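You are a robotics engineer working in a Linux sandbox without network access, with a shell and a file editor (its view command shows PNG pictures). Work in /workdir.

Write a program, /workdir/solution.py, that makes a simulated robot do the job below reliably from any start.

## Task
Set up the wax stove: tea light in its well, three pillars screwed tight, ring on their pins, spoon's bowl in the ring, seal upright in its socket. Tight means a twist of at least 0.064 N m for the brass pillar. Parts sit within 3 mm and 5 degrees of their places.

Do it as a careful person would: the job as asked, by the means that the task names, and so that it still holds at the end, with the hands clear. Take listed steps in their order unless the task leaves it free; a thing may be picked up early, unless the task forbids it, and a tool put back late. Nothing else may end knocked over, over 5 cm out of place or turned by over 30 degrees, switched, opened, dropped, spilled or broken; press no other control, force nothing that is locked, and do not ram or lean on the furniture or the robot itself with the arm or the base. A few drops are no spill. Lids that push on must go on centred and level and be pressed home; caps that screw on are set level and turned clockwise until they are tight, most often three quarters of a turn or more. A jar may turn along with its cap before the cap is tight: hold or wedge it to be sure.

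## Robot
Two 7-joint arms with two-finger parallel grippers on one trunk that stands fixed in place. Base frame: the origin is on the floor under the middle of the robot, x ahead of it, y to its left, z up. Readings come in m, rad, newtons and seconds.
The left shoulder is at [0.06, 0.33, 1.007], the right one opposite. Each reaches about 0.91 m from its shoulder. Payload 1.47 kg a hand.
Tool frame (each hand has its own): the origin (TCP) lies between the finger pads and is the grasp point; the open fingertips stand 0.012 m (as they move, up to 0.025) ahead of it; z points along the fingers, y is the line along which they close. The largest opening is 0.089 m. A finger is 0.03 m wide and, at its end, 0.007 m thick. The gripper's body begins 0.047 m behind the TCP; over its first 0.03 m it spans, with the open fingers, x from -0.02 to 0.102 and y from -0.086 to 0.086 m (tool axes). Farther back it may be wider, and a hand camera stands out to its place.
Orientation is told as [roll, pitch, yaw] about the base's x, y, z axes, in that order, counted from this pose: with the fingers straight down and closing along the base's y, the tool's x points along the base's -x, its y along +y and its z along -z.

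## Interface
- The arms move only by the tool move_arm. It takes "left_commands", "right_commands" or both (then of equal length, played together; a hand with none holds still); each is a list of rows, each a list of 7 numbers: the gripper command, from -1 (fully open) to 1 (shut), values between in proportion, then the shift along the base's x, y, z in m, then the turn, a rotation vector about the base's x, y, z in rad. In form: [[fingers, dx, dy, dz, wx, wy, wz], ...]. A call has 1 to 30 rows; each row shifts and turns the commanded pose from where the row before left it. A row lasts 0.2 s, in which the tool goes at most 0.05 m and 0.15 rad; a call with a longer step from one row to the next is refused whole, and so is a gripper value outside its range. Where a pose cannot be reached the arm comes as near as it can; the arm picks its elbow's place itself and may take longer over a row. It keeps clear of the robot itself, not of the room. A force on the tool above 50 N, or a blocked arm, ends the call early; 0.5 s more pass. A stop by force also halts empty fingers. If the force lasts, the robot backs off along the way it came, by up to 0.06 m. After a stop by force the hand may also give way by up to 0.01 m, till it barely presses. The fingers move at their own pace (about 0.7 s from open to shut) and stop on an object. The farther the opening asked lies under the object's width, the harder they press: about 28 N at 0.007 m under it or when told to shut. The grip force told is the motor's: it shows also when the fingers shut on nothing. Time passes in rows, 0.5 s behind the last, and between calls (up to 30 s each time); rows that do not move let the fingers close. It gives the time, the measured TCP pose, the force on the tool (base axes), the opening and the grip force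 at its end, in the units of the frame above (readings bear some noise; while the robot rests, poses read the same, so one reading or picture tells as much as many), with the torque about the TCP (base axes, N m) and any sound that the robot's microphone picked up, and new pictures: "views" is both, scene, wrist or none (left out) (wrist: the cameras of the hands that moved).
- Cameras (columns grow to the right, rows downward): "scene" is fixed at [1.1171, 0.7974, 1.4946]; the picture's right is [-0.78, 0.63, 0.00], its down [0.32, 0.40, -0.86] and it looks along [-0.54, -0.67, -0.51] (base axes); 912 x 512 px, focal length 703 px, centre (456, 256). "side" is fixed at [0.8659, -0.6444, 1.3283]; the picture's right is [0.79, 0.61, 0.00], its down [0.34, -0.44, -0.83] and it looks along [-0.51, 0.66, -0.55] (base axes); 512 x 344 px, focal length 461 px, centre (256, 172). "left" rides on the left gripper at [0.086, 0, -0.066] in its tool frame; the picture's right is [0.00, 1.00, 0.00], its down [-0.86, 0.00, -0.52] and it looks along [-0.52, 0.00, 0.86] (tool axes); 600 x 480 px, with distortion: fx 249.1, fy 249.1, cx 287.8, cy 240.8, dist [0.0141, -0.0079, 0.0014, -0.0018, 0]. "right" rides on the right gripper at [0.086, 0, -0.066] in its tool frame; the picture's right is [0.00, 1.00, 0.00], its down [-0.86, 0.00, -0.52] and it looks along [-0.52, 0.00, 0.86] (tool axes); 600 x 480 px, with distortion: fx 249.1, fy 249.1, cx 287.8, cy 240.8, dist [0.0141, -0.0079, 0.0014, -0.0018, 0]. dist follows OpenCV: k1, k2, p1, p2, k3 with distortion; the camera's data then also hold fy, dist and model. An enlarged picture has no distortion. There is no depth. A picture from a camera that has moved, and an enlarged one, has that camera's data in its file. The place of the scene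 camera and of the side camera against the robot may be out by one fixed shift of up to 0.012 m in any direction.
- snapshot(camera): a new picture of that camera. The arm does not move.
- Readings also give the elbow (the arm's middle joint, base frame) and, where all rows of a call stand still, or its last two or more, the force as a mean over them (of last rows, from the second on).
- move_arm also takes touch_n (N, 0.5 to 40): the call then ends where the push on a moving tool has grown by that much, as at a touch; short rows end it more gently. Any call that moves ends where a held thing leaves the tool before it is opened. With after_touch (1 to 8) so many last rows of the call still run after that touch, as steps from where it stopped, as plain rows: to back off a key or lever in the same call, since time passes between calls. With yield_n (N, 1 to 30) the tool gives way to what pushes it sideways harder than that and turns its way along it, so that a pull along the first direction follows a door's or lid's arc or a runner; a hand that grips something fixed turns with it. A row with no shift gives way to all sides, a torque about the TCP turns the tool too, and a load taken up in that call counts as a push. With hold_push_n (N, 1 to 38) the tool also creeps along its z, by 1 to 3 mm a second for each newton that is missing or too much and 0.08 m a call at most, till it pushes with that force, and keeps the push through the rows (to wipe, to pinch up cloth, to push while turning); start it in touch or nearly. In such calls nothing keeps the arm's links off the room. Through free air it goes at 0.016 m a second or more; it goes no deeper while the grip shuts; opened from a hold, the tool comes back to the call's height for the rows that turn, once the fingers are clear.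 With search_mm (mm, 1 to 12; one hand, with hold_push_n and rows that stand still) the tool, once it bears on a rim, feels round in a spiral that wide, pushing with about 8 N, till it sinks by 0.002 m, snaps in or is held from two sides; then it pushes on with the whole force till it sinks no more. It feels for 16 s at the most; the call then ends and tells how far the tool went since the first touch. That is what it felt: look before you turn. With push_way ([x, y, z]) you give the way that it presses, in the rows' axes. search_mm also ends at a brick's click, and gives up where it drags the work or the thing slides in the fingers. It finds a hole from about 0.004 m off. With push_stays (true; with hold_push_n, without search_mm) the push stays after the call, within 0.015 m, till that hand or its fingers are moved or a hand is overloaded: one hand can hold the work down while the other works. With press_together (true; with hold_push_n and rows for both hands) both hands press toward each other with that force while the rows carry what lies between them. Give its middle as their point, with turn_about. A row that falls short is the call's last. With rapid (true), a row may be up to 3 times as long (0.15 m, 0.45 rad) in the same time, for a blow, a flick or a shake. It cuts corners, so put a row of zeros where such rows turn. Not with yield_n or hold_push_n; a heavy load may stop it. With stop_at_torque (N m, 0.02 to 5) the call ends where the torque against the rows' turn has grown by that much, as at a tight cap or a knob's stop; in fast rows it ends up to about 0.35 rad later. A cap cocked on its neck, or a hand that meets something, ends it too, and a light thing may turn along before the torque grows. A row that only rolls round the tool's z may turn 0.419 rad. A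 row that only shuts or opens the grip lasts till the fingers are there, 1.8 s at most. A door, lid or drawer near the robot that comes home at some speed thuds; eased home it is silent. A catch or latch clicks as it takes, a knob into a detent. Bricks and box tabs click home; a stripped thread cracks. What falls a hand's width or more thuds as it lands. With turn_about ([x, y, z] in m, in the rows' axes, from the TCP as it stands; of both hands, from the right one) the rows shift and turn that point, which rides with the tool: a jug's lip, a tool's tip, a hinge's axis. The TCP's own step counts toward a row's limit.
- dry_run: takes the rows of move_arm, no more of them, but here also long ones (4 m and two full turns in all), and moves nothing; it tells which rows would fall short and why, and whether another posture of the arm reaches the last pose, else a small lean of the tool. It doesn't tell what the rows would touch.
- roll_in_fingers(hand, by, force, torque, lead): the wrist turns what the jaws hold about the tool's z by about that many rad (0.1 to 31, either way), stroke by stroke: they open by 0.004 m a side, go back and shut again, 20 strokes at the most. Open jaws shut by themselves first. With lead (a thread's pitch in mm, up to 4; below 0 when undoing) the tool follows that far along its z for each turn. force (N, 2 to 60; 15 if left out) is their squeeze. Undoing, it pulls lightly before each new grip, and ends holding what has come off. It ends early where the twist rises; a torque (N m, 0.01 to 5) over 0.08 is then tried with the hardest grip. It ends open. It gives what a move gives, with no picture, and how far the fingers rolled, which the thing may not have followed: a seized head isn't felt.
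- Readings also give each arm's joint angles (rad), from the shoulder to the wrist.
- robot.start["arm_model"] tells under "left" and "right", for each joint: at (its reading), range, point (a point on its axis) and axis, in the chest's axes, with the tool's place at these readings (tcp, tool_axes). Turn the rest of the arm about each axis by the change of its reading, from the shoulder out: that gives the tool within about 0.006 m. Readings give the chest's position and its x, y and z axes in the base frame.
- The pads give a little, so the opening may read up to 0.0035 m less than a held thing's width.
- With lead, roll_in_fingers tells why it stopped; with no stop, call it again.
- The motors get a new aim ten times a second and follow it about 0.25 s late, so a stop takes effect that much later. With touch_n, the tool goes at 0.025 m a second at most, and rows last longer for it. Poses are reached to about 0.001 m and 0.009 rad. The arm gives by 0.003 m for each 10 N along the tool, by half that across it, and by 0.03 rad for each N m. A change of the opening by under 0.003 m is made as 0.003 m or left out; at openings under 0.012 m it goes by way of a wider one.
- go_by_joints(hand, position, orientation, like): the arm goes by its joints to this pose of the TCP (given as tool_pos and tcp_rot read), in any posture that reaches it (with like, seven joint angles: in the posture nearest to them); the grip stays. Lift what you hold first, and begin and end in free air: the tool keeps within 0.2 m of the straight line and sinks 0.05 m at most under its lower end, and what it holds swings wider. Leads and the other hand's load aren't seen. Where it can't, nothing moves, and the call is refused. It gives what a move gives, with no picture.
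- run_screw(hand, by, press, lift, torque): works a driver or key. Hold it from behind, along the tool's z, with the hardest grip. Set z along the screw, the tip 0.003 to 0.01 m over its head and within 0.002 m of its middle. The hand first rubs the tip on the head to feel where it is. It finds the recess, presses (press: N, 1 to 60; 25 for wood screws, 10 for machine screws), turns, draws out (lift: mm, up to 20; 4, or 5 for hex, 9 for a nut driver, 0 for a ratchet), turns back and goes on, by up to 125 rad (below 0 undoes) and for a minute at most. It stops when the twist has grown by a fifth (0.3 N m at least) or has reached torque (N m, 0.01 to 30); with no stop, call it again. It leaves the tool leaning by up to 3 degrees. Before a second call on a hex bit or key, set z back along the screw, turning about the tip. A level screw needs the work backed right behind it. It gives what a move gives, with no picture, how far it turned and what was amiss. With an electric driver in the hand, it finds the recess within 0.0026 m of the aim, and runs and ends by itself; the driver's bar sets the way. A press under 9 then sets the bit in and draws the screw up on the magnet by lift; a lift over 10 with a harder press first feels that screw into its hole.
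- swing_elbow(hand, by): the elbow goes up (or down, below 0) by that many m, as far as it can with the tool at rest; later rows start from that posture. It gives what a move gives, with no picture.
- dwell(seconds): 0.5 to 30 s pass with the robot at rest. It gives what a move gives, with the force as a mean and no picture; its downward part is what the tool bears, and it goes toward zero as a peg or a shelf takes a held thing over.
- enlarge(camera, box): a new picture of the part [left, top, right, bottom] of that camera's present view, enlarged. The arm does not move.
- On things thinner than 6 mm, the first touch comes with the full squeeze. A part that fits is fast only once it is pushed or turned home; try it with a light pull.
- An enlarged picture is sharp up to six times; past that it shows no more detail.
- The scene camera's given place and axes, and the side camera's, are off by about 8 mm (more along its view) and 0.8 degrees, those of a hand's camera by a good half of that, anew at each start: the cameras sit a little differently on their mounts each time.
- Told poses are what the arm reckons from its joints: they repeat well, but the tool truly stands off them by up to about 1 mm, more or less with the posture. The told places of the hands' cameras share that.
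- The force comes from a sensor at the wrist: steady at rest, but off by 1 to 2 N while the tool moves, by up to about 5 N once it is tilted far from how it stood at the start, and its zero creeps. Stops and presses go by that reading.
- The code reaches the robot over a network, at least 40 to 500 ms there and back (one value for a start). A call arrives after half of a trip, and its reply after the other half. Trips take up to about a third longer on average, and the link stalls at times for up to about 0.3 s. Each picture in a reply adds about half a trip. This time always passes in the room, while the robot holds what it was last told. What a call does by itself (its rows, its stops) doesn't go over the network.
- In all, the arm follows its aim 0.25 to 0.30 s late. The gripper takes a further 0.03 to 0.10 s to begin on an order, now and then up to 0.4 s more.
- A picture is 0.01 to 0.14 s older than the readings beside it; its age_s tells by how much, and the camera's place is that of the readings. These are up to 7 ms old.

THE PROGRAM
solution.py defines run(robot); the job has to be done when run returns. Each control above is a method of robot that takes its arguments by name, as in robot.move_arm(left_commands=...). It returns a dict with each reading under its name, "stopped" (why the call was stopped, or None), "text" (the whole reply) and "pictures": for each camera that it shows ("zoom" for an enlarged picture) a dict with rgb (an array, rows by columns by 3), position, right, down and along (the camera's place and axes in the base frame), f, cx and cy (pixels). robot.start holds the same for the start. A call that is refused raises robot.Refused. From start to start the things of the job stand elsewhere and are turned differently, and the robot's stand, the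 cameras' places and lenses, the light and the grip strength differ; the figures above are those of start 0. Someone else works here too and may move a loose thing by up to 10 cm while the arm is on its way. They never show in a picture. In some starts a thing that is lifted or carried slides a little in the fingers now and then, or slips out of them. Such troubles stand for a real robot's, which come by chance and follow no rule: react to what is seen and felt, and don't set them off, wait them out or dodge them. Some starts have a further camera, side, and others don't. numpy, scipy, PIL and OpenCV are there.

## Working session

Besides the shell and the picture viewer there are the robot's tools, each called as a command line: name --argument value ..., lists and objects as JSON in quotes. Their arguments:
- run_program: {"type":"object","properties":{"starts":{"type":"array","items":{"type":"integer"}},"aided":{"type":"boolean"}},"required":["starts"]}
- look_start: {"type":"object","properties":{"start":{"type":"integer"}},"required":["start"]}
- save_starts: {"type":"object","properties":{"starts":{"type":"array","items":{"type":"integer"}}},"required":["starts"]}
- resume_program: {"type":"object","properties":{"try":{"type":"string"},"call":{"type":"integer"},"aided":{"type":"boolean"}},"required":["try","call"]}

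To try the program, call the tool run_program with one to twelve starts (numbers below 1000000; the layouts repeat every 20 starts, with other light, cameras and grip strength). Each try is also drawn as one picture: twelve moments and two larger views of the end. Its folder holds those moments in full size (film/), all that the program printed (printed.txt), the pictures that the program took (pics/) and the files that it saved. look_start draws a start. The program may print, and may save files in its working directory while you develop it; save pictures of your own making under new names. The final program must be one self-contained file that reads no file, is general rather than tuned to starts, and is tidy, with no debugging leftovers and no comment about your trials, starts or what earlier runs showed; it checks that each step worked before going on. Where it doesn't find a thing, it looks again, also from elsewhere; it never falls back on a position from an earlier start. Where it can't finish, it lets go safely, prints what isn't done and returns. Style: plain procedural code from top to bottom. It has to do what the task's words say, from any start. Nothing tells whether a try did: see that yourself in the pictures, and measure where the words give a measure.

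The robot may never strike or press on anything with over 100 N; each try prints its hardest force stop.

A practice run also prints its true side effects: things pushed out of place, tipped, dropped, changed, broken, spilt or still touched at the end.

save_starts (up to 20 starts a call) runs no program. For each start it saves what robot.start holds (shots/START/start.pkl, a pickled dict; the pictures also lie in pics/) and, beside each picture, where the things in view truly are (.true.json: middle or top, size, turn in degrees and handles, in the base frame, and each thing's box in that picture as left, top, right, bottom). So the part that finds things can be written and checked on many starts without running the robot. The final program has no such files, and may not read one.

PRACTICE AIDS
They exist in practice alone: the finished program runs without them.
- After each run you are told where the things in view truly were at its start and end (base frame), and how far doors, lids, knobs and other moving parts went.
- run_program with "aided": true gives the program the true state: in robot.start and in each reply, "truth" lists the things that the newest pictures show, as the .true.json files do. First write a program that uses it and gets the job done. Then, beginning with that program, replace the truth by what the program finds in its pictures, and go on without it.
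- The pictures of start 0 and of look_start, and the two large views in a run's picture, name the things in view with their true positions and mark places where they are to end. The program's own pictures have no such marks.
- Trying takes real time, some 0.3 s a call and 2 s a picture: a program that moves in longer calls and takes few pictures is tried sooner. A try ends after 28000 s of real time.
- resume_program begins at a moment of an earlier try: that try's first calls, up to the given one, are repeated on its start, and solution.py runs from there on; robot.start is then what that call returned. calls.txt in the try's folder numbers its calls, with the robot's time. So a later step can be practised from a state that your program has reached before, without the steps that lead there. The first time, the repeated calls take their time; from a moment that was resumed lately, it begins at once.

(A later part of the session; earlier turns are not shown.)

run_program --starts '[154,156,158,162,164,165,166,167,168,169,170,171]' --aided true

```text
start 154: the program ran to its end; ended at 836 s after 351 calls; force stops 0; side effects: none; picture: runs/034_start154/film.png
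truly, at the start (base frame, m): marble stove base middle [0.565, 0.008, 0.774], turned -22.0 degrees; tea light middle [0.571, 0.167, 0.775], turned 84.0 degrees; brass ring middle [0.613, -0.179, 0.783], turned -102.0 degrees; melting spoon middle [0.503, -0.203, 0.775], turned -72.0 degrees; wax seal middle [0.578, -0.244, 0.809], turned 180.0 degrees; brass pillar middle [0.592, 0.28, 0.796], turned -74.0 degrees; brass pillar middle [0.607, 0.227, 0.796], turned -74.0 degrees; brass pillar middle [0.622, 0.174, 0.796], turned -74.0 degrees; pillar tray middle [0.574, 0.217, 0.767], turned -74.0 degrees; spoon tray middle [0.578, -0.212, 0.772], turned -102.0 degrees
truly, at the end (base frame, m): marble stove base middle [0.564, 0.009, 0.774], turned -23.0 degrees; tea light middle [0.526, 0.025, 0.784], turned -173.0 degrees; brass ring middle [0.525, 0.025, 0.835], turned -143.0 degrees; melting spoon middle [0.503, -0.203, 0.775], turned -72.0 degrees; wax seal middle [0.578, -0.244, 0.809], turned 180.0 degrees; brass pillar middle [0.536, 0.052, 0.81], turned -107.0 degrees; brass pillar middle [0.497, 0.021, 0.81], turned -37.0 degrees; brass pillar middle [0.543, 0.002, 0.81], turned -32.0 degrees; pillar tray middle [0.573, 0.218, 0.767], turned -74.0 degrees; spoon tray middle [0.578, -0.212, 0.772], turned -102.0 degrees; water brush middle [0.812, -0.077, 0.769], turned -89.0 degrees; lemon pencil middle [0.838, 0.214, 0.769], turned -119.0 degrees; yellow pencil middle [0.845, 0.21, 0.769], turned -119.0 degrees; orange pencil middle [0.852, 0.205, 0.769], turned -119.0 degrees; scarlet pencil middle [0.859, 0.201, 0.769], turned -119.0 degrees; cherry pencil middle [0.867, 0.197, 0.769], turned -119.0 degrees
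Setback: the tea light left the fingers
Setback: the ring left the fingers
Stopped: test over. Not done: spoon, seal

start 156: the program ran to its end; ended at 847 s after 366 calls; force stops 0; side effects: none; picture: runs/034_start156/film.png
truly, at the start (base frame, m): marble stove base middle [0.473, 0.108, 0.774], turned -148.0 degrees; tea light middle [0.43, 0.346, 0.775], turned 52.0 degrees; brass ring middle [0.487, -0.085, 0.783], turned -101.0 degrees; melting spoon middle [0.407, -0.097, 0.784], turned -101.0 degrees; wax seal middle [0.395, -0.215, 0.801], turned 121.0 degrees; brass pillar middle [0.499, 0.413, 0.796], turned -99.0 degrees; brass pillar middle [0.491, 0.358, 0.796], turned -99.0 degrees; brass pillar middle [0.482, 0.304, 0.796], turned -99.0 degrees; spoon tray middle [0.452, -0.119, 0.772], turned -101.0 degrees; pillar tray middle [0.456, 0.364, 0.767], turned -99.0 degrees; brush cap middle [0.65, -0.207, 0.768], turned 10.0 degrees; water brush middle [0.712, 0.022, 0.769], turned -89.0 degrees; mixing saucer middle [0.675, -0.34, 0.768], turned -90.0 degrees; scrap paper middle [0.791, -0.142, 0.763], its own corners [[0.69, -0.063, 0.763], [0.677, -0.202, 0.763], [0.892, -0.221, 0.763], [0.905, -0.082, 0.763]], 100% lying open
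truly, at the end (base frame, m): marble stove base middle [0.473, 0.109, 0.774], turned -148.0 degrees; tea light middle [0.509, 0.131, 0.784], turned -175.0 degrees; brass ring middle [0.508, 0.132, 0.835], turned -148.0 degrees; melting spoon middle [0.407, -0.097, 0.784], turned -101.0 degrees; wax seal middle [0.395, -0.215, 0.801], turned 121.0 degrees; brass pillar middle [0.524, 0.106, 0.81], turned 169.0 degrees; brass pillar middle [0.479, 0.13, 0.81], turned 163.0 degrees; brass pillar middle [0.522, 0.157, 0.81], turned -96.0 degrees; spoon tray middle [0.452, -0.119, 0.772], turned -101.0 degrees; water brush middle [0.712, 0.022, 0.769], turned -89.0 degrees; pillar tray middle [0.456, 0.364, 0.767], turned -99.0 degrees; brush cap middle [0.65, -0.207, 0.768], turned 10.0 degrees; lemon pencil middle [0.738, 0.314, 0.769], turned -119.0 degrees; yellow pencil middle [0.745, 0.309, 0.769], turned -119.0 degrees; orange pencil middle [0.752, 0.305, 0.769], turned -119.0 degrees; scarlet pencil middle [0.759, 0.301, 0.769], turned -119.0 degrees
Setback: the tea light left the fingers
Setback: the ring left the fingers
Setback: the ring left the fingers
Stopped: test over. Not done: spoon, seal

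start 158: the program ran to its end; ended at 1297 s after 617 calls; force stops 0; side effects: none; picture: runs/034_start158/film.png
truly, at the start (base frame, m): marble stove base middle [0.564, -0.068, 0.774], turned 24.0 degrees; tea light middle [0.571, 0.287, 0.767], turned 156.0 degrees; brass ring middle [0.617, -0.272, 0.783], turned -89.0 degrees; melting spoon middle [0.5, -0.387, 0.767], turned -78.0 degrees; wax seal middle [0.626, -0.367, 0.809], turned -89.0 degrees; brass pillar middle [0.629, 0.205, 0.796], turned -111.0 degrees; brass pillar middle [0.609, 0.153, 0.796], turned -111.0 degrees; brass pillar middle [0.59, 0.102, 0.796], turned -111.0 degrees; spoon tray middle [0.59, -0.313, 0.772], turned -89.0 degrees; pillar tray middle [0.577, 0.166, 0.767], turned -111.0 degrees; brush cap middle [0.75, -0.357, 0.768], turned 10.0 degrees
truly, at the end (base frame, m): marble stove base middle [0.56, -0.066, 0.774], turned 23.0 degrees; tea light middle [0.521, -0.083, 0.784], turned 124.0 degrees; brass ring middle [0.521, -0.083, 0.835], turned 23.0 degrees; melting spoon middle [0.5, -0.387, 0.767], turned -78.0 degrees; wax seal middle [0.626, -0.367, 0.809], turned -89.0 degrees; brass pillar middle [0.504, -0.106, 0.81], turned 149.0 degrees; brass pillar middle [0.55, -0.086, 0.81], turned -148.0 degrees; brass pillar middle [0.51, -0.056, 0.81], turned -67.0 degrees; pillar tray middle [0.577, 0.166, 0.767], turned -111.0 degrees; spoon tray middle [0.59, -0.313, 0.772], turned -89.0 degrees; water brush middle [0.812, -0.128, 0.769], turned -89.0 degrees; lemon pencil middle [0.838, 0.164, 0.769], turned -119.0 degrees; yellow pencil middle [0.845, 0.159, 0.769], turned -119.0 degrees; orange pencil middle [0.852, 0.155,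 0.769], turned -119.0 degrees; scarlet pencil middle [0.859, 0.151, 0.769], turned -119.0 degrees; brush cap middle [0.75, -0.357, 0.768], turned 10.0 degrees
Setback: the tea light left the fingers
Setback: no good way was found to take the tea light as it lay
Setback: no good way was found to take the tea light as it lay
Setback: the tea light was set down on the way, to be taken anew
Setback: the ring left the fingers
Setback: the ring left the fingers
Stopped: test over. Not done: spoon, seal

start 162: the program ran to its end; ended at 1057 s after 458 calls; force stops 0; side effects: none; picture: runs/034_start162/film.png
truly, at the start (base frame, m): marble stove base middle [0.46, 0.138, 0.774], turned 12.0 degrees; tea light middle [0.447, 0.309, 0.775], turned 156.0 degrees; brass ring middle [0.533, -0.048, 0.783], turned -93.0 degrees; melting spoon middle [0.425, -0.079, 0.783], turned 85.0 degrees; wax seal middle [0.562, -0.229, 0.801], turned 176.0 degrees; brass pillar middle [0.533, 0.41, 0.796], turned -104.0 degrees; brass pillar middle [0.52, 0.357, 0.796], turned -104.0 degrees; brass pillar middle [0.506, 0.303, 0.796], turned -104.0 degrees; spoon tray middle [0.502, -0.087, 0.772], turned -93.0 degrees; pillar tray middle [0.486, 0.365, 0.767], turned -104.0 degrees; brush cap middle [0.65, -0.207, 0.768], turned 10.0 degrees
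truly, at the end (base frame, m): marble stove base middle [0.458, 0.138, 0.774], turned 12.0 degrees; tea light middle [0.417, 0.13, 0.784], turned 169.0 degrees; brass ring middle [0.418, 0.13, 0.835], turned -108.0 degrees; melting spoon middle [0.425, -0.079, 0.783], turned 85.0 degrees; wax seal middle [0.562, -0.229, 0.801], turned 176.0 degrees; brass pillar middle [0.445, 0.121, 0.81], turned 164.0 degrees; brass pillar middle [0.411, 0.158, 0.81], turned 171.0 degrees; brass pillar middle [0.396, 0.11, 0.81], turned -129.0 degrees; spoon tray middle [0.502, -0.087, 0.772], turned -93.0 degrees; pillar tray middle [0.485, 0.365, 0.767], turned -104.0 degrees; water brush middle [0.712, 0.022, 0.769], turned -89.0 degrees; lemon pencil middle [0.738, 0.314, 0.769], turned -119.0 degrees; yellow pencil middle [0.745, 0.309, 0.769], turned -119.0 degrees; orange pencil middle [0.752, 0.305, 0.769], turned -119.0 degrees; scarlet pencil middle [0.759, 0.301, 0.769], turned -119.0 degrees; cherry pencil middle [0.767, 0.297, 0.769], turned -119.0 degrees
Setback: the tea light left the fingers
Setback: no good way was found to take the tea light as it lay
Setback: no good way was found to take the tea light as it lay
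Setback: no good way was found to take the tea light as it lay
Setback: the tea light left the fingers
Setback: the ring left the fingers
Setback: the ring left the fingers
Stopped: test over. Not done: spoon, seal

start 164: the program ran to its end; ended at 1045 s after 428 calls; force stops 0; side effects: none; picture: runs/034_start164/film.png
truly, at the start (base frame, m): marble stove base middle [0.609, 0.052, 0.774], turned -95.0 degrees; tea light middle [0.553, 0.387, 0.775], turned 42.0 degrees; brass ring middle [0.608, -0.144, 0.783], turned -92.0 degrees; melting spoon middle [0.494, -0.11, 0.767], turned -100.0 degrees; wax seal middle [0.558, -0.287, 0.801], turned 68.0 degrees; brass pillar middle [0.627, 0.369, 0.796], turned -108.0 degrees; brass pillar middle [0.61, 0.317, 0.796], turned -108.0 degrees; brass pillar middle [0.593, 0.265, 0.796], turned -108.0 degrees; spoon tray middle [0.578, -0.183, 0.772], turned -92.0 degrees; pillar tray middle [0.577, 0.328, 0.767], turned -108.0 degrees; brush cap middle [0.75, -0.257, 0.768], turned 10.0 degrees
truly, at the end (base frame, m): marble stove base middle [0.607, 0.051, 0.774], turned -94.0 degrees; tea light middle [0.61, 0.093, 0.784], turned -171.0 degrees; brass ring middle [0.61, 0.093, 0.835], turned -94.0 degrees; melting spoon middle [0.494, -0.11, 0.767], turned -100.0 degrees; wax seal middle [0.558, -0.287, 0.801], turned 68.0 degrees; brass pillar middle [0.594, 0.069, 0.81], turned 162.0 degrees; brass pillar middle [0.639, 0.091, 0.81], turned 171.0 degrees; brass pillar middle [0.597, 0.119, 0.81], turned -113.0 degrees; spoon tray middle [0.578, -0.183, 0.772], turned -92.0 degrees; pillar tray middle [0.576, 0.328, 0.767], turned -108.0 degrees; water brush middle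 [0.812, -0.028, 0.769], turned -89.0 degrees; lemon pencil middle [0.838, 0.264, 0.769], turned -119.0 degrees; yellow pencil middle [0.845, 0.259, 0.769], turned -119.0 degrees; orange pencil middle [0.852, 0.255, 0.769], turned -119.0 degrees; scarlet pencil middle [0.859, 0.251, 0.769], turned -119.0 degrees; cherry pencil middle [0.867, 0.247, 0.769], turned -119.0 degrees
Setback: the tea light left the fingers
Setback: the ring left the fingers
Stopped: test over. Not done: spoon, seal

start 165: the program ran to its end; ended at 1075 s after 506 calls; force stops 0; side effects: none; picture: runs/034_start165/film.png
truly, at the start (base frame, m): marble stove base middle [0.576, 0.025, 0.774], turned -15.0 degrees; tea light middle [0.689, 0.284, 0.768], turned 172.0 degrees; brass ring middle [0.583, -0.155, 0.783], turned -80.0 degrees; melting spoon middle [0.528, -0.331, 0.776], turned -89.0 degrees; wax seal middle [0.6, -0.344, 0.801], turned -151.0 degrees; brass pillar middle [0.599, 0.289, 0.796], turned -82.0 degrees; brass pillar middle [0.607, 0.234, 0.796], turned -82.0 degrees; brass pillar middle [0.614, 0.18, 0.796], turned -82.0 degrees; spoon tray middle [0.563, -0.199, 0.772], turned -80.0 degrees; pillar tray middle [0.572, 0.23, 0.767], turned -82.0 degrees; brush cap middle [0.75, -0.307, 0.768], turned 10.0 degrees
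truly, at the end (base frame, m): marble stove base middle [0.575, 0.025, 0.774], turned -14.0 degrees; tea light middle [0.535, 0.035, 0.784], turned -84.0 degrees; brass ring middle [0.535, 0.036, 0.835], turned -134.0 degrees; melting spoon middle [0.528, -0.331, 0.776], turned -89.0 degrees; wax seal middle [0.6, -0.344, 0.801], turned -151.0 degrees; brass pillar middle [0.542, 0.063, 0.81], turned -108.0 degrees; brass pillar middle [0.555, 0.015, 0.81], turned -35.0 degrees; brass pillar middle [0.507, 0.027, 0.81], turned -43.0 degrees; spoon tray middle [0.563, -0.2, 0.772], turned -80.0 degrees; pillar tray middle [0.572, 0.23, 0.767], turned -82.0 degrees; water brush middle [0.812, -0.078, 0.769], turned -89.0 degrees; lemon pencil middle [0.838, 0.214, 0.769], turned -119.0 degrees; yellow pencil middle [0.845, 0.209, 0.769], turned -119.0 degrees; orange pencil middle [0.852, 0.205, 0.769], turned -119.0 degrees; brush cap middle [0.75, -0.307, 0.768], turned 10.0 degrees; scarlet pencil middle [0.859, 0.201, 0.769], turned -119.0 degrees
Setback: the tea light left the fingers
Setback: the tea light left the fingers
Setback: no good way was found to take the tea light as it lay
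Setback: the ring left the fingers
Setback: the ring left the fingers
Stopped: test over. Not done: spoon, seal

start 166: the program ran to its end; ended at 1606 s after 680 calls; force stops 0; side effects: none; picture: runs/034_start166/film.png
truly, at the start (base frame, m): marble stove base middle [0.543, 0.142, 0.776], turned -8.0 degrees; tea light middle [0.468, 0.358, 0.775], turned 26.0 degrees; brass ring middle [0.519, -0.06, 0.783], turned -84.0 degrees; melting spoon middle [0.435, -0.182, 0.776], turned -18.0 degrees; wax seal middle [0.456, -0.104, 0.809], turned -73.0 degrees; brass pillar middle [0.503, 0.399, 0.796], turned -76.0 degrees; brass pillar middle [0.517, 0.346, 0.796], turned -76.0 degrees; brass pillar middle [0.53, 0.292, 0.796], turned -76.0 degrees; pillar tray middle [0.483, 0.337, 0.767], turned -76.0 degrees; spoon tray middle [0.495, -0.103, 0.772], turned -84.0 degrees; brush cap middle [0.65, -0.207, 0.768], turned 10.0 degrees
truly, at the end (base frame, m): marble stove base middle [0.543, 0.142, 0.776], turned -8.0 degrees; tea light middle [0.504, 0.151, 0.796], turned -87.0 degrees; brass ring middle [0.519, -0.06, 0.783], turned -84.0 degrees; melting spoon middle [0.435, -0.182, 0.776], turned -18.0 degrees; wax seal middle [0.456, -0.104, 0.809], turned -73.0 degrees; brass pillar middle [0.503, 0.399, 0.796], turned -76.0 degrees; brass pillar middle [0.517, 0.346, 0.796], turned -76.0 degrees; brass pillar middle [0.53, 0.292, 0.796], turned -76.0 degrees; mixing saucer middle [0.675, -0.34, 0.768], turned -90.0 degrees; brush cap middle [0.65, -0.207, 0.768], turned 10.0 degrees; sponge middle [0.66, -0.47, 0.776]; scrap paper middle [0.791, -0.142, 0.763], its own corners [[0.69, -0.063, 0.763], [0.677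, -0.202, 0.763], [0.892, -0.221, 0.763], [0.905, -0.082, 0.763]], 100% lying open; heat tool switch middle [0.91, -0.432, 0.81], slid to 0.0 (shut 0.0, open 0.012); spoon tray middle [0.495, -0.103, 0.772], turned -84.0 degrees; heat tool middle [0.896, -0.429, 0.783], turned -10.0 degrees; paint rag middle [0.665, -0.635, 0.762], its own corners [[0.595, -0.573, 0.76], [0.594, -0.58, 0.762], [0.598, -0.579, 0.764], [0.601, -0.575, 0.765]], 27% lying open
truly, parts that move: heat tool switch slides from 0 (shut) to 12 (open) mm: 0 at the start, 0 to 0 on the way, 0 at the end
Setback: the tea light was set down on the way, to be taken anew
Setback: no good way was found to take the tea light as it lay
Setback: no good way was found to take the tea light as it lay
Setback: the tea light left the fingers
Setback: the tea light left the fingers
Stopped: the tea light is nowhere to be seen. Not done: tea light, pillar, ring, spoon, seal

start 167: the program ran to its end; ended at 973 s after 417 calls; force stops 0; side effects: none; picture: runs/034_start167/film.png
truly, at the start (base frame, m): marble stove base middle [0.585, 0.052, 0.774], turned 129.0 degrees; tea light middle [0.558, 0.371, 0.775], turned 144.0 degrees; brass ring middle [0.618, -0.145, 0.783], turned -90.0 degrees; melting spoon middle [0.491, -0.21, 0.767], turned 94.0 degrees; wax seal middle [0.689, -0.193, 0.801], turned 57.0 degrees; brass pillar middle [0.612, 0.366, 0.796], turned -88.0 degrees; brass pillar middle [0.615, 0.311, 0.796], turned -88.0 degrees; brass pillar middle [0.617, 0.256, 0.796], turned -88.0 degrees; pillar tray middle [0.58, 0.31, 0.767], turned -88.0 degrees; spoon tray middle [0.59, -0.185, 0.772], turned -90.0 degrees
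truly, at the end (base frame, m): marble stove base middle [0.585, 0.053, 0.774], turned 129.0 degrees; tea light middle [0.612, 0.02, 0.784], turned 51.0 degrees; brass ring middle [0.612, 0.02, 0.835], turned 129.0 degrees; melting spoon middle [0.491, -0.21, 0.767], turned 94.0 degrees; wax seal middle [0.689, -0.193, 0.801], turned 57.0 degrees; brass pillar middle [0.638, 0.01, 0.81], turned -129.0 degrees; brass pillar middle [0.607, 0.049, 0.81], turned -40.0 degrees; brass pillar middle [0.589, 0.002, 0.81], turned -39.0 degrees; spoon tray middle [0.59, -0.185, 0.772], turned -90.0 degrees; water brush middle [0.812, -0.028, 0.769], turned -89.0 degrees; pillar tray middle [0.58, 0.31, 0.767], turned -88.0 degrees; brush cap middle [0.75, -0.257, 0.768], turned 10.0 degrees; lemon pencil middle [0.838, 0.264, 0.769], turned -119.0 degrees; yellow pencil middle [0.845, 0.259, 0.769], turned -119.0 degrees; orange pencil middle [0.852, 0.255, 0.769], turned -119.0 degrees; scarlet pencil middle [0.859, 0.251, 0.769], turned -119.0 degrees
Setback: the tea light is not where it was seen
Setback: the tea light left the fingers
Setback: the ring left the fingers
Setback: the ring left the fingers
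Stopped: test over. Not done: spoon, seal

start 168: the program ran to its end; ended at 2442 s after 955 calls; force stops 0; side effects: none; picture: runs/034_start168/film.png
truly, at the start (base frame, m): marble stove base middle [0.633, 0.015, 0.776], turned 178.0 degrees; tea light middle [0.505, 0.237, 0.775], turned 157.0 degrees; brass ring middle [0.572, -0.162, 0.783], turned -91.0 degrees; melting spoon middle [0.57, -0.283, 0.779], turned -145.0 degrees; wax seal middle [0.419, -0.173, 0.801], turned 134.0 degrees; brass pillar middle [0.599, 0.319, 0.796], turned -91.0 degrees; brass pillar middle [0.598, 0.264, 0.796], turned -91.0 degrees; brass pillar middle [0.597, 0.209, 0.796], turned -91.0 degrees; spoon tray middle [0.543, -0.201, 0.772], turned -91.0 degrees; pillar tray middle [0.563, 0.265, 0.767], turned -91.0 degrees; brush cap middle [0.7, -0.257, 0.768], turned 10.0 degrees
truly, at the end (base frame, m): marble stove base middle [0.632, 0.015, 0.776], turned 178.0 degrees; tea light middle [0.674, 0.014, 0.787], turned -140.0 degrees; brass ring middle [0.673, 0.014, 0.837], turned -62.0 degrees; melting spoon middle [0.57, -0.283, 0.779], turned -145.0 degrees; wax seal middle [0.419, -0.173, 0.801], turned 134.0 degrees; brass pillar middle [0.699, 0.028, 0.813], turned -110.0 degrees; brass pillar middle [0.673, -0.015, 0.812], turned -43.0 degrees; brass pillar middle [0.649, 0.029, 0.812], turned -44.0 degrees; water brush middle [0.762, -0.028, 0.769], turned -119.0 degrees; spoon tray middle [0.543, -0.201, 0.772], turned -91.0 degrees; brush cap middle [0.7, -0.257, 0.768], turned 10.0 degrees; pillar tray middle [0.563, 0.265, 0.767], turned -91.0 degrees; craft mat middle [0.889, 0.037, 0.761], turned -90.0 degrees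; birthday card middle [0.9, -0.015, 0.763], its own corners [[0.781, 0.033, 0.763], [0.807, -0.104, 0.763], [1.019, -0.064, 0.763], [0.993, 0.073, 0.763]], 100% lying open; scrap paper middle [0.841, -0.192, 0.763], its own corners [[0.74, -0.113, 0.763], [0.727, -0.252, 0.763], [0.942, -0.271, 0.763], [0.955, -0.132, 0.763]], 100% lying open; lemon pencil middle [0.788, 0.264, 0.769], turned -119.0 degrees
truly, parts that move: heat tool switch slides from 0 (shut) to 12 (open) mm: 0 at the start, 0 to 0 on the way, 0 at the end
Setback: the tea light left the fingers
Setback: the right arm did not get where it should
Setback: the right arm did not get where it should
Setback: the right arm did not get where it should
Setback: the tea light left the fingers
Setback: the ring left the fingers
Setback: no good way was found to take the ring as it lay
Setback: no good way was found to take the ring as it lay
Setback: no good way was found to take the ring as it lay
Setback: no good way was found to take the ring as it lay
Setback: the ring left the fingers
Stopped: test over. Not done: spoon, seal

start 169: the program ran to its end; ended at 1129 s after 535 calls; force stops 0; side effects: none; picture: runs/034_start169/film.png
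truly, at the start (base frame, m): marble stove base middle [0.613, -0.022, 0.776], turned -95.0 degrees; tea light middle [0.481, 0.248, 0.775], turned -55.0 degrees; brass ring middle [0.538, -0.198, 0.783], turned -86.0 degrees; melting spoon middle [0.464, -0.23, 0.784], turned -86.0 degrees; wax seal middle [0.634, -0.202, 0.801], turned -119.0 degrees; brass pillar middle [0.529, 0.315, 0.796], turned -64.0 degrees; brass pillar middle [0.553, 0.265, 0.796], turned -64.0 degrees; brass pillar middle [0.577, 0.216, 0.796], turned -64.0 degrees; spoon tray middle [0.513, -0.239, 0.772], turned -86.0 degrees; pillar tray middle [0.522, 0.25, 0.767], turned -64.0 degrees; brush cap middle [0.7, -0.307, 0.768], turned 10.0 degrees; water brush middle [0.762, -0.078, 0.769], turned -128.0 degrees; lemon pencil middle [0.788, 0.214, 0.769], turned -119.0 degrees; yellow pencil middle [0.795, 0.209, 0.769], turned -119.0 degrees
truly, at the end (base frame, m): marble stove base middle [0.611, -0.022, 0.776], turned -95.0 degrees; tea light middle [0.614, 0.019, 0.786], turned 126.0 degrees; brass ring middle [0.613, 0.02, 0.837], turned -95.0 degrees; melting spoon middle [0.464, -0.23, 0.784], turned -86.0 degrees; wax seal middle [0.634, -0.202, 0.801], turned -119.0 degrees; brass pillar middle [0.597, -0.004, 0.811], turned -60.0 degrees; brass pillar middle [0.643, 0.017, 0.812], turned -28.0 degrees; brass pillar middle [0.602, 0.046, 0.811], turned -28.0 degrees; water brush middle [0.762, -0.078, 0.769], turned -128.0 degrees; spoon tray middle [0.513, -0.239, 0.772], turned -86.0 degrees; brush cap middle [0.7, -0.307, 0.768], turned 10.0 degrees; pillar tray middle [0.522, 0.25, 0.767], turned -64.0 degrees; craft mat middle [0.889, -0.013, 0.761], turned -90.0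 degrees; birthday card middle [0.9, -0.065, 0.763], its own corners [[0.781, -0.017, 0.763], [0.807, -0.154, 0.763], [1.019, -0.114, 0.763], [0.993, 0.023, 0.763]], 100% lying open; lemon pencil middle [0.788, 0.214, 0.769], turned -119.0 degrees; yellow pencil middle [0.795, 0.209, 0.769], turned -119.0 degrees
Setback: the tea light left the fingers
Setback: the tea light left the fingers
Setback: the ring left the fingers
Setback: the ring left the fingers
Stopped: test over. Not done: spoon, seal

start 170: the program ran to its end; ended at 997 s after 469 calls; force stops 0; side effects: none; picture: runs/034_start170/film.png
truly, at the start (base frame, m): marble stove base middle [0.481, 0.08, 0.774], turned -154.0 degrees; tea light middle [0.482, 0.38, 0.775], turned 52.0 degrees; brass ring middle [0.54, -0.076, 0.783], turned -89.0 degrees; melting spoon middle [0.464, -0.104, 0.784], turned -89.0 degrees; wax seal middle [0.478, -0.245, 0.801], turned 166.0 degrees; brass pillar middle [0.536, 0.4, 0.796], turned -96.0 degrees; brass pillar middle [0.53, 0.345, 0.796], turned -96.0 degrees; brass pillar middle [0.525, 0.291, 0.796], turned -96.0 degrees; pillar tray middle [0.495, 0.349, 0.767], turned -96.0 degrees; spoon tray middle [0.513, -0.116, 0.772], turned -89.0 degrees; brush cap middle [0.65, -0.207, 0.768], turned 10.0 degrees; lemon pencil middle [0.738, 0.314, 0.769], turned -119.0 degrees; yellow pencil middle [0.745, 0.31, 0.769], turned -119.0 degrees
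truly, at the end (base frame, m): marble stove base middle [0.48, 0.08, 0.774], turned -154.0 degrees; tea light middle [0.517, 0.099, 0.784], turned -115.0 degrees; brass ring middle [0.517, 0.099, 0.835], turned -154.0 degrees; melting spoon middle [0.464, -0.104, 0.784], turned -89.0 degrees; wax seal middle [0.478, -0.245, 0.801], turned 166.0 degrees; brass pillar middle [0.533, 0.123, 0.81], turned 171.0 degrees; brass pillar middle [0.488, 0.101, 0.81], turned 173.0 degrees; brass pillar middle [0.53, 0.073, 0.81], turned -95.0 degrees; spoon tray middle [0.513, -0.116, 0.772], turned -89.0 degrees; water brush middle [0.712, 0.023, 0.769], turned -89.0 degrees; pillar tray middle [0.495, 0.349, 0.767], turned -96.0 degrees; brush cap middle [0.65, -0.207, 0.768], turned 10.0 degrees; lemon pencil middle [0.738, 0.314, 0.769], turned -119.0 degrees; yellow pencil middle [0.745, 0.31, 0.769], turned -119.0 degrees; orange pencil middle [0.752, 0.305, 0.769], turned -119.0 degrees; scarlet pencil middle [0.759, 0.301, 0.769], turned -119.0 degrees
Setback: the tea light left the fingers
Setback: the ring left the fingers
Setback: the ring left the fingers
Setback: the ring is not where it was seen
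Setback: the ring left the fingers
Stopped: test over. Not done: spoon, seal

start 171: the program ran to its end; ended at 1223 s after 518 calls; force stops 0; side effects: none; picture: runs/034_start171/film.png
truly, at the start (base frame, m): marble stove base middle [0.622, -0.039, 0.774], turned -14.0 degrees; tea light middle [0.692, 0.125, 0.768], turned 39.0 degrees; brass ring middle [0.66, -0.192, 0.783], turned -89.0 degrees; melting spoon middle [0.608, -0.28, 0.78], turned 12.0 degrees; wax seal middle [0.637, -0.344, 0.801], turned -166.0 degrees; brass pillar middle [0.673, 0.331, 0.796], turned -88.0 degrees; brass pillar middle [0.675, 0.276, 0.796], turned -88.0 degrees; brass pillar middle [0.676, 0.221, 0.796], turned -88.0 degrees; pillar tray middle [0.64, 0.275, 0.767], turned -88.0 degrees; spoon tray middle [0.633, -0.233, 0.772], turned -89.0 degrees
truly, at the end (base frame, m): marble stove base middle [0.622, -0.038, 0.774], turned -15.0 degrees; tea light middle [0.582, -0.028, 0.784], turned 88.0 degrees; brass ring middle [0.581, -0.028, 0.835], turned -135.0 degrees; melting spoon middle [0.608, -0.28, 0.78], turned 12.0 degrees; wax seal middle [0.637, -0.344, 0.801], turned -166.0 degrees; brass pillar middle [0.589, 0.0, 0.81], turned -146.0 degrees; brass pillar middle [0.602, -0.048, 0.81], turned -110.0 degrees; brass pillar middle [0.553, -0.035, 0.81], turned -21.0 degrees; spoon tray middle [0.633, -0.233, 0.772], turned -89.0 degrees; water brush middle [0.862, -0.077, 0.769], turned -89.0 degrees; pillar tray middle [0.639, 0.275, 0.767], turned -88.0 degrees; brush cap middle [0.8, -0.307, 0.768], turned 10.0 degrees; lemon pencil middle [0.888, 0.214, 0.769], turned -119.0 degrees; yellow pencil middle [0.895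, 0.21, 0.769], turned -119.0 degrees; orange pencil middle [0.902, 0.205, 0.769], turned -119.0 degrees; scarlet pencil middle [0.909, 0.201, 0.769], turned -119.0 degrees
Setback: the tea light left the fingers
Setback: the tea light left the fingers
Setback: no good way was found to take the tea light as it lay
Setback: the pillar left the fingers
Setback: the ring left the fingers
Stopped: test over. Not done: spoon, seal
```

```bash
cd /workdir; grep -v "^ *[0-9.]* #" runs/034_start166/dbg.txt | cut -c1-230 | sed -n 1,110p
```

```text
  13.2    detect base [4, 7] 1.4s r0.38 [547.2 135.7 786.9] ax [-1.2  0.3] yaw -7.4 ERR [ 4.4 -6.3  3.9] t1
  38.2 CAL right True [0.85 0.95 0.96 0.99 0.99] [-2.2 -2.8  1. ] ax [-0.6 -0.6] yaw 0.1 base [543.2 142.1 783.5] ax [-1.1  0.2] yaw -7.7 table 0.7597
  48.1    detect tea light [25, 28] 0.5s 
  48.1    detect pillar [25, 28] 1.8s r0.20 [489.8 -39.8 773.3] ax [-11.2 -57.4] yaw -105.3 ERR [ -45.7 -355.8   -8.4] t0
  48.1    detect ring [25, 28] 1.5s r0.92 [519.8 -60.4 780. ] ax [-0.8  0.8] yaw 155.6 ERR [ 0.8 -0.3  0.5] t0
  48.1    detect spoon [25, 28] 1.8s r0.79 [ 396.2 -169.1  772.3] ax [-7.8 -0.2] yaw -18.2 ERR [ 1.5 -0.2  0. ] t8
  48.1    detect seal [25, 28] 1.0s r0.79 [ 456.9 -104.7  768.2] ax [0. 0.] yaw 0.4 ERR [ 0.9 -0.7  1.2] t0
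  48.1    detect tray [25, 28] 1.1s r0.63 [ 495.8 -102.6  759.5] ax [-0.1  0.1] yaw -84.4 
  81.9 CAL left True [0.9  0.95 0.96 1.   0.94] [0.2 3.1 2.7] ax [ 0.2 -0.4] yaw -0.2 base [543.  141.8 783.9] ax [-1.1  0.2] yaw -7.8 table 0.7601
  92.9    detect tea light [47, 50] 0.8s r0.75 [468.9 358.1 783. ] ax [ 2.  -5.8] yaw -1.2 ERR [ 1.2 -0.7  0.1] t0
  92.9    detect pillar [47, 50] 1.7s r0.94 [517.4 345.7 768.5] ax [-0. -0.] yaw -0.1 ERR [ 0.4 -0.3  1. ] t0 | r0.91 [530.9 292.3 767.7] ax [-0.  0.] yaw -0.1 ERR [0.9 0.3 0.2] t0 | r0.87 [504.  399.1 767.8] ax [-0. -0.] yaw 0.1 
  92.9    detect ring [47, 50] 1.4s 
  92.9    detect spoon [47, 50] 1.8s r0.25 [714.  556.3 771.9] ax [2.1 5.6] yaw 92.6 ERR [277.  780.4 -10. ] t8
  92.9    detect seal [47, 50] 2.0s r0.26 [700.  593.4 773.3] ax [ 20.7 -69.2] yaw 103.1 ERR [258.9 658.1 -36.8] t0
  92.9    detect tray [47, 50] 1.5s r0.74 [483.6 336.9 759.9] ax [-0.1  0. ] yaw 104.1 
  92.9 BRING tea light after call 50
 110.6    fit tea light [53, 56] [468.7 358.4 784.7] ax [-0.  -1.8] yaw -1.1 q 0.80 moved [-0.2  0.3  1.7] ERR [0.7 0.1 1.7] t0
 110.6 FOUND tea light [([0.468, 0.358, 0.775], 0)] est tilt 178
 110.6 PLAN tea light left 8.7s cost 0.7 open 52 held [-1.7  0.  18.8] ax [-54.4  -0. ] yaw 31.3 seat [58.  -8.  16.2] ax [ 0. 90.] yaw 180.0 lean 0.94 tw 3.42 st 0.191 lean 0.62 tw 1.82 st 0.555
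 139.1    fit tea light [61] [468.1 358.1 783.3] ax [-0.4 -1. ] yaw -1.0 q 0.96 moved [-0.7 -0.3 -1.4] ERR [ 0.  -0.1  0.3] t0
 139.1    fit tea light [53, 56, 61] [468.  358.1 784.2] ax [2.6 0.4] yaw -0.4 q 0.70 moved [-0.8 -0.3 -0.6] ERR [0.3 0.1 1.2] t0
 146.9    fit tea light [65] [468.  358.2 783.5] ax [ 0.8 -0.1] yaw -0.5 q 0.94 moved [ 0.   0.1 -0.7] ERR [0.1 0.1 0.5] t0
 146.9    fit tea light [53, 56, 61, 65] [467.9 358.1 784. ] ax [2.3 0.9] yaw 1.1 q 0.76 moved [-0.   0.  -0.2] ERR [0.2 0.2 1. ] t0
 152.3       TRUE in hand tea light [-8.7  0.1 24.5] est [-8.3 -0.1 23.8] tilt 1 z 0.79 call 68
 161.5    load [73] [-1.9  0.  19.2] ax [-51.8  -1.7] yaw 27.2 moved [ 0.2 -0.1  0.4] q 0.90 max 0.90 n 9  ERR [ 0.3 -0.4  1. ] t93
 161.5    fit base [74] [543.3 141.4 783.8] ax [-1.2  0.1] yaw -7.9 q 0.87 moved [ 0.3 -0.4 -0.1] ERR [ 0.5 -0.6  0.8] t1
 168.7    load [77] [-1.9  0.  19.2] ax [-51.7  -1.7] yaw 27.1 moved [ 0. -0. -0.] q 0.72 max 0.75 n 27  ERR [ 0.  -1.   0.4] t92
 168.7    fit base [78] [542.8 141.3 783.6] ax [-1.2  0.2] yaw -7.8 q 0.64 moved [-0.5 -0.2 -0.2] ERR [-0.  -0.8  0.6] t1
 189.6    fit tea light [88, 91] [599.4 126.2 799.7] ax [ 6. 84.] yaw 170.7 q 0.66 moved [ 0.   0.1 -0.2] ERR [ 0.2 -0.8 -0.2] t92
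 189.6 FOUND tea light [([0.6, 0.135, 0.8], 92)] est tilt 89
 189.6 PLAN tea light left 2.7s cost 3.0 open 52 held [14.8 -0.  29.1] ax [-54.4   0. ] yaw 146.7 seat [66.  -0.  16.2] ax [-90.   0.] yaw -90.0 lean 0.61 tw 1.76 st 0.467 lean 0.64 tw 3.36 st 0.352
 205.7    fit tea light [96] [599.1 127.  793.7] ax [ 6.6 83.4] yaw 175.5 q 0.77 moved [-0.3  0.8 -6. ] ERR [ 0.  -0.1 -6.4] t92
 205.7    fit tea light [88, 91, 96] [599.5 126.5 799.4] ax [ 6.1 83.8] yaw 171.1 q 0.57 moved [ 0.1  0.2 -0.3] ERR [ 0.3 -0.6 -0.5] t92
 212.7    fit tea light [100] [599.3 126.7 799.5] ax [ 6.5 83.5] yaw 171.8 q 0.74 moved [-0.2  0.3  0.2] ERR [ 0.2 -0.3 -0.4] t92
 212.7    fit tea light [88, 91, 96, 100] [599.3 126.6 799.2] ax [ 6.6 83.4] yaw 171.9 q 0.59 moved [-0.2  0.2 -0.2] ERR [ 0.2 -0.4 -0.7] t92
 217.5       TRUE in hand tea light [ 8.8  0.3 24.5] est [ 8.1  0.  24.9] tilt 92 z 0.815 call 103
 225.5    load [107] [14.6  0.1 29.5] ax [-54.8  -0.8] yaw 152.2 moved [-0.  0. -0.] q 0.93 max 0.93 n 1  ERR [-0.2  0.2 -0.9] t90
 225.5    fit base [108] [542.3 141.8 783.8] ax [-1.2  0.2] yaw -7.7 q 0.77 moved [-0.5  0.6  0.2] ERR [-0.6 -0.2  0.8] t1
 232.3    load [111] [14.   0.1 30.2] ax [-55.   -0.7] yaw 152.1 moved [-0.5  0.   0.7] q 0.87 max 0.89 n 9  ERR [ 0.1  0.2 -1.9] t90
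 232.3    fit base [112] [542.4 141.7 783.6] ax [-1.2  0.2] yaw -7.7 q 0.77 moved [ 0.1 -0.1 -0.2] ERR [-0.5 -0.3  0.6] t1
 255.8    fit tea light [124, 127] [607.7 133.3 799.6] ax [-82.1   7.9] yaw -99.9 q 0.71 moved [0.6 0.6 1.1] ERR [ 0.7  0.4 -0.3] t90
 255.8 FOUND tea light [([0.599, 0.134, 0.8], 90)] est tilt 89
 265.5 PLAN tea light right 3.1s cost 1.8 open 52 held [-14.8   0.   29.1] ax [54.4 -0. ] yaw -31.5 seat [15. 28.  0.] ax [0. 0.] yaw 110.0 lean 0.61 tw 0.88 st 0.538 lean 0.95 tw 2.46 st 0.490
 274.3    fit tea light [133] [607.9 133.5 799. ] ax [-81.8   7.8] yaw -105.9 q 0.64 moved [ 0.3  0.2 -0.6] ERR [ 1.   0.6 -0.7] t90
 274.3    fit tea light [124, 127, 133] [607.7 133.4 799.6] ax [-81.9   8. ] yaw -101.4 q 0.64 moved [ 0.   0.1 -0. ] ERR [ 0.8  0.5 -0.3] t90
 281.1    fit tea light [137] [608.4 133.6 799.6] ax [-82.8   7.1] yaw -101.6 q 0.64 moved [ 0.7  0.1 -0. ] ERR [ 1.5  0.5 -0.3] t90
 281.1    fit tea light [124, 127, 133, 137] [607.7 133.4 799.7] ax [-81.9   8.1] yaw -101.7 q 0.65 moved [ 0.  -0.   0.1] ERR [ 0.8  0.5 -0.2] t90
 286.3       TRUE in hand tea light [-8.4 -0.2 24.6] est [-8.8 -0.  24.4] tilt 91 z 0.815 call 140
 294.7    load [145] [-16.2   0.1  29.6] ax [54.5  0.1] yaw -28.5 moved [-0.8  0.1  0.6] q 0.93 max 0.93 n 1  ERR [ 0.5  0.4 -1.2] t178
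 294.7    fit base [146] [543.4 141.9 783.6] ax [-1.2  0.2] yaw -7.8 q 1.00 moved [1.1 0.1 0. ] ERR [ 0.6 -0.2  0.6] t1
 301.7    load [149] [-17.1   0.2  30.5] ax [54.2 -0. ] yaw -28.4 moved [-0.9  0.   0.9] q 0.77 max 0.82 n 9  ERR [ 0.4  0.4 -2.4] t178
 301.7    fit base [150] [543.3 141.8 783.7] ax [-1.2  0.2] yaw -7.8 q 0.87 moved [-0.1 -0.1  0. ] ERR [ 0.4 -0.2  0.7] t1
 325.0    detect tea light [160, 163] 1.0s r0.67 [561.2 168.1 798.4] ax [-0.3 -4.5] yaw -0.1 ERR [ 0.1  0.5 -0.5] t179
 325.0    detect pillar [160, 163] 2.7s r0.87 [530.2 291.7 768.3] ax [-0. -0.] yaw -0.1 ERR [ 0.2 -0.3  0.8] t0 | r0.52 [536.2 310.4 803.1] ax [-29.8  60.2] yaw 3.2 ERR [  5.  -10.8   6.7] t0 | r0.33 [717.6 241.2 765.1] ax [-49.6 
 325.0    detect ring [160, 163] 1.2s 
 325.0    detect spoon [160, 163] 1.3s 
 325.0    detect seal [160, 163] 1.4s r0.23 [531.5 300.8 799.2] ax [-16.4  73.4] yaw -74.4 ERR [ 63.7 445.  -11.9] t0
 341.9    detect tea light [166, 169] 0.9s r0.62 [561.  167.3 799. ] ax [ 0. -0.] yaw 0.7 ERR [-0.   0.3 -0. ] t179
 341.9 FOUND tea light [([0.561, 0.167, 0.791], 179)] est tilt 180
 341.9 PLAN tea light left 13.7s cost 1.6 open 52 held [-1.7  0.  19.8] ax [-54.4  -0. ] yaw 1.5 seat [62.  -6.9 16.2] ax [-30.  60.] yaw 120.0 lean 0.95 tw 3.49 st 0.293 lean 0.61 tw 2.34 st 0.623
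 378.4    fit tea light [175] [560.4 167.2 798. ] ax [-0.  -0.3] yaw 0.6 q 0.94 moved [-0.6 -0.1 -1. ] ERR [-0.6  0.1 -1. ] t179
 378.4    fit tea light [166, 169, 175] [560.3 167.2 799.3] ax [ 2.8 -0.6] yaw 1.2 q 0.65 moved [-0.7 -0.1  0.3] ERR [-0.4  0.1  0.3] t179
 388.3    fit tea light [181] [560.3 167.3 798.2] ax [ 1.8 -0.4] yaw 1.3 q 0.90 moved [ 0.   0.2 -1.1] ERR [-0.5  0.3 -0.8] t179
 388.3    fit tea light [166, 169, 175, 181] [560.2 167.2 798.7] ax [3.2 1. ] yaw 1.3 q 0.70 moved [-0.   0.  -0.5] ERR [-0.3  0.3 -0.2] t179
 393.6       TRUE in hand tea light [-7.8 -0.8 24.4] est [-8.9 -0.1 24.7] tilt 179 z 0.807 call 184
 401.8    load [189] [-2.6  0.  19.8] ax [-51.   -0.8] yaw 0.4 moved [-0.  -0.   0.1] q 0.89 max 0.89 n 9  ERR [0.2 0.7 0.5] t91
 401.8    fit base [190] [543.3 141.6 783.6] ax [-1.2  0.2] yaw -7.8 q 0.97 moved [-0.  -0.2 -0. ] ERR [ 0.4 -0.4  0.6] t1
 409.0    load [193] [-2.6  0.  19.8] ax [-51.   -0.9] yaw 0.4 moved [ 0. -0. -0.] q 0.72 max 0.74 n 27  ERR [-0.5  0.8  0.5] t89
 409.0    fit base [194] [543.1 141.  783.6] ax [-1.1  0.2] yaw -8.1 q 0.83 moved [-0.2 -0.6 -0.1] ERR [ 0.3 -1.   0.6] t1
 419.6 PRINT Setback: the tea light was set down on the way, to be taken anew
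 421.2 BRING tea light after call 202
 431.7    fit tea light [206, 209] [603.4 126.2 800.6] ax [-22.6  67.2] yaw -35.9 q 0.62 moved [0.2 0.3 0.1] ERR [ 0.4 -0.4  0.2] t92
 431.7 FOUND tea light [([0.6, 0.134, 0.8], 92)] est tilt 93
 431.7 PLAN tea light left 1.8s cost 1.3 open 52 held [-1.7 -0.  19.8] ax [-54.4   0. ] yaw 1.6 seat [62.   6.9 16.2] ax [-30. -60.] yaw -120.0 lean 0.57 tw 2.36 st 0.615 lean 0.61 tw 4.36 st 0.572
 444.1    fit tea light [214] [603.2 127.  799.6] ax [-22.5  67.4] yaw -22.0 q 0.70 moved [-0.2  0.8 -1. ] ERR [ 0.2  0.4 -0.8] t92
 444.1    fit tea light [206, 209, 214] [603.5 126.3 800.3] ax [-22.5  67.3] yaw -24.1 q 0.66 moved [ 0.   0.1 -0.2] ERR [ 0.4 -0.3 -0.1] t92
 453.4    fit tea light [220] [602.8 127.  800.1] ax [-22.4  67.5] yaw -7.2 q 0.68 moved [-0.7  0.8 -0.2] ERR [-0.3  0.4 -0.2] t92
 453.4    fit tea light [206, 209, 214, 220] [603.4 126.2 800.4] ax [-22.5  67.3] yaw -8.5 q 0.61 moved [-0.  -0.1  0. ] ERR [ 0.4 -0.4 -0. ] t92
 458.2       TRUE in hand tea light [-8.3 -0.1 25.2] est [-8.3 -0.  24.3] tilt 92 z 0.815 call 223
 466.6    load [227] [-1.9 -0.  19.6] ax [-54.3  -0.4] yaw -3.0 moved [-0.1 -0.  -0.1] q 0.58 max 0.58 n 45  ERR [0.  0.2 0.9] t89
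 466.6    fit base [228] [542.9 142.5 783.8] ax [-1.1  0.1] yaw -7.7 q 0.94 moved [-0.2  1.5  0.2] ERR [0.  0.5 0.8] t1
 474.2    load [231] [-1.9 -0.  19.7] ax [-54.2  -0.4] yaw -3.0 moved [ 0.  -0.   0.2] q 0.66 max 0.70 n 27  ERR [-0.4 -0.   0.7] t90
 474.2    fit base [232] [543.1 142.4 783.8] ax [-1.1  0.1] yaw -7.6 q 0.88 moved [ 0.2 -0.1  0. ] ERR [0.2 0.4 0.8] t1
 498.7    fit tea light [244, 247] [605.5 140.7 799.5] ax [-37.8 -52.2] yaw -28.3 q 0.61 moved [ 0.4 -0.1 -0.8] ERR [ 0.6  0.4 -0.6] t90
 498.7 FOUND tea light [([0.6, 0.134, 0.8], 90)] est tilt 90
 512.4    fit tea light [250] [605.3 140.8 800. ] ax [-37.9 -52. ] yaw -6.2 q 0.76 moved [-0.1  0.1  0.6] ERR [ 0.4  0.5 -0.1] t90
 512.4    fit tea light [244, 247, 250] [605.4 140.8 799.9] ax [-37.9 -52.1] yaw -21.7 q 0.66 moved [-0.1  0.   0.4] ERR [ 0.5  0.5 -0.2] t90
 522.6 PRINT Setback: no good way was found to take the tea light as it lay
 524.0 BRING tea light after call 256
 534.7    fit tea light [261, 264] [606.7 139.2 800.9] ax [-49. -40.] yaw 31.7 q 0.75 moved [ 1.2 -1.5  1.4] ERR [ 0.6  0.  -0.1] t97
 534.7 FOUND tea light [([0.6, 0.134, 0.8], 97)] est tilt 97
 534.7 PLAN tea light left 2.2s cost 0.5 open 52 held [-1.7 -0.  18.8] ax [-54.4   0. ] yaw 2.6 seat [58.  -8.  16.2] ax [ 0. 90.] yaw 90.0 lean 0.49 tw 4.17 st 0.584 lean 0.62 tw 1.83 st 0.548
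 551.9    fit tea light [270] [605.8 139.2 800.4] ax [-48.9 -39.9] yaw 37.2 q 0.73 moved [-0.9 -0.  -0.4] ERR [-0.3  0.1 -0.7] t97
 551.9    fit tea light [261, 264, 270] [606.3 139.6 801. ] ax [-48.8 -40.2] yaw 47.9 q 0.69 moved [-0.3  0.4  0.1] ERR [ 0.3  0.4 -0.1] t97
 561.0    fit tea light [276] [605.5 138.5 800.9] ax [-48.5 -40. ] yaw 49.2 q 0.80 moved [-0.9 -1.  -0.1] ERR [-0.5 -0.6 -0.4] t97
 561.0    fit tea light [261, 264, 270, 276] [606.4 139.4 801.1] ax [-48.8 -40.2] yaw 51.4 q 0.69 moved [ 0.1 -0.1  0.1] ERR [0.4 0.3 0. ] t97
 566.2       TRUE in hand tea light [-8.3  0.4 24.2] est [-8.4  0.  23.6] tilt 97 z 0.814 call 279
 574.9    load [283] [-1.7 -0.1 19.5] ax [-54.    0.3] yaw -1.8 moved [ 0.3 -0.   0.6] q 0.77 max 0.78 n 9  ERR [ 0.2 -0.1  0.3] t89
 574.9    fit base [284] [543.1 141.4 783.6] ax [-1.1  0.1] yaw -7.8 q 0.85 moved [ 0.  -1.  -0.2] ERR [ 0.2 -0.6  0.6] t1
 581.6    load [287] [-1.7 -0.  19.5] ax [-54.2   0.3] yaw -1.8 moved [-0.  0.  0.] q 0.86 max 0.86 n 9  ERR [-0.5 -0.4  1. ] t90
 581.6    fit base [288] [542.6 141.3 783.6] ax [-1.1  0.1] yaw -7.6 q 0.68 moved [-0.5 -0.  -0. ] ERR [-0.2 -0.7  0.6] t1
 606.3    fit tea light [302, 305] [599.1 125.7 800.1] ax [ 8.  81.9] yaw -133.8 q 0.66 moved [ 0.1  0.4 -0.2] ERR [ 0.2 -0.4 -0.1] t90
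 606.3 FOUND tea light [([0.6, 0.134, 0.8], 90)] est tilt 91
 606.3 PLAN tea light left 2.6s cost 1.4 open 52 held [-1.7 -0.  19.8] ax [-54.4   0. ] yaw 5.1 seat [62.   6.9 16.2] ax [-30. -60.] yaw -120.0 lean 0.60 tw 1.83 st 0.548 lean 0.61 tw 4.38 st 0.578
 621.3    fit tea light [310] [599.3 126.5 799.3] ax [ 8.1 81.9] yaw 177.2 q 0.72 moved [ 0.2  0.8 -0.8] ERR [ 0.4  0.4 -0.8] t90
 621.3    fit tea light [302, 305, 310] [599.2 125.8 799.9] ax [ 8.1 81.8] yaw -154.4 q 0.66 moved [ 0.   0.1 -0.2] ERR [ 0.3 -0.3 -0.2] t90
 628.0    fit tea light [314] [599.2 126.5 800.2] ax [ 8.1 81.9] yaw -151.4 q 0.64 moved [0.  0.7 0.3] ERR [0.3 0.4 0.1] t90
 628.0    fit tea light [302, 305, 310, 314] [599.1 125.7 800.2] ax [ 8.2 81.8] yaw -133.9 q 0.68 moved [-0.1 -0.1  0.3] ERR [ 0.2 -0.4  0. ] t90
 633.0       TRUE in hand tea light [-8.8  0.7 24.5] est [-8.6  0.  24.2] tilt 90 z 0.815 call 317
 643.4    load [322] [-2.7  0.  19. ] ax [-54.9   0.1] yaw 4.8 moved [-0.6  0.  -0.6] q 0.69 max 0.71 n 27  ERR [0.8 0.3 0.2] t90
```

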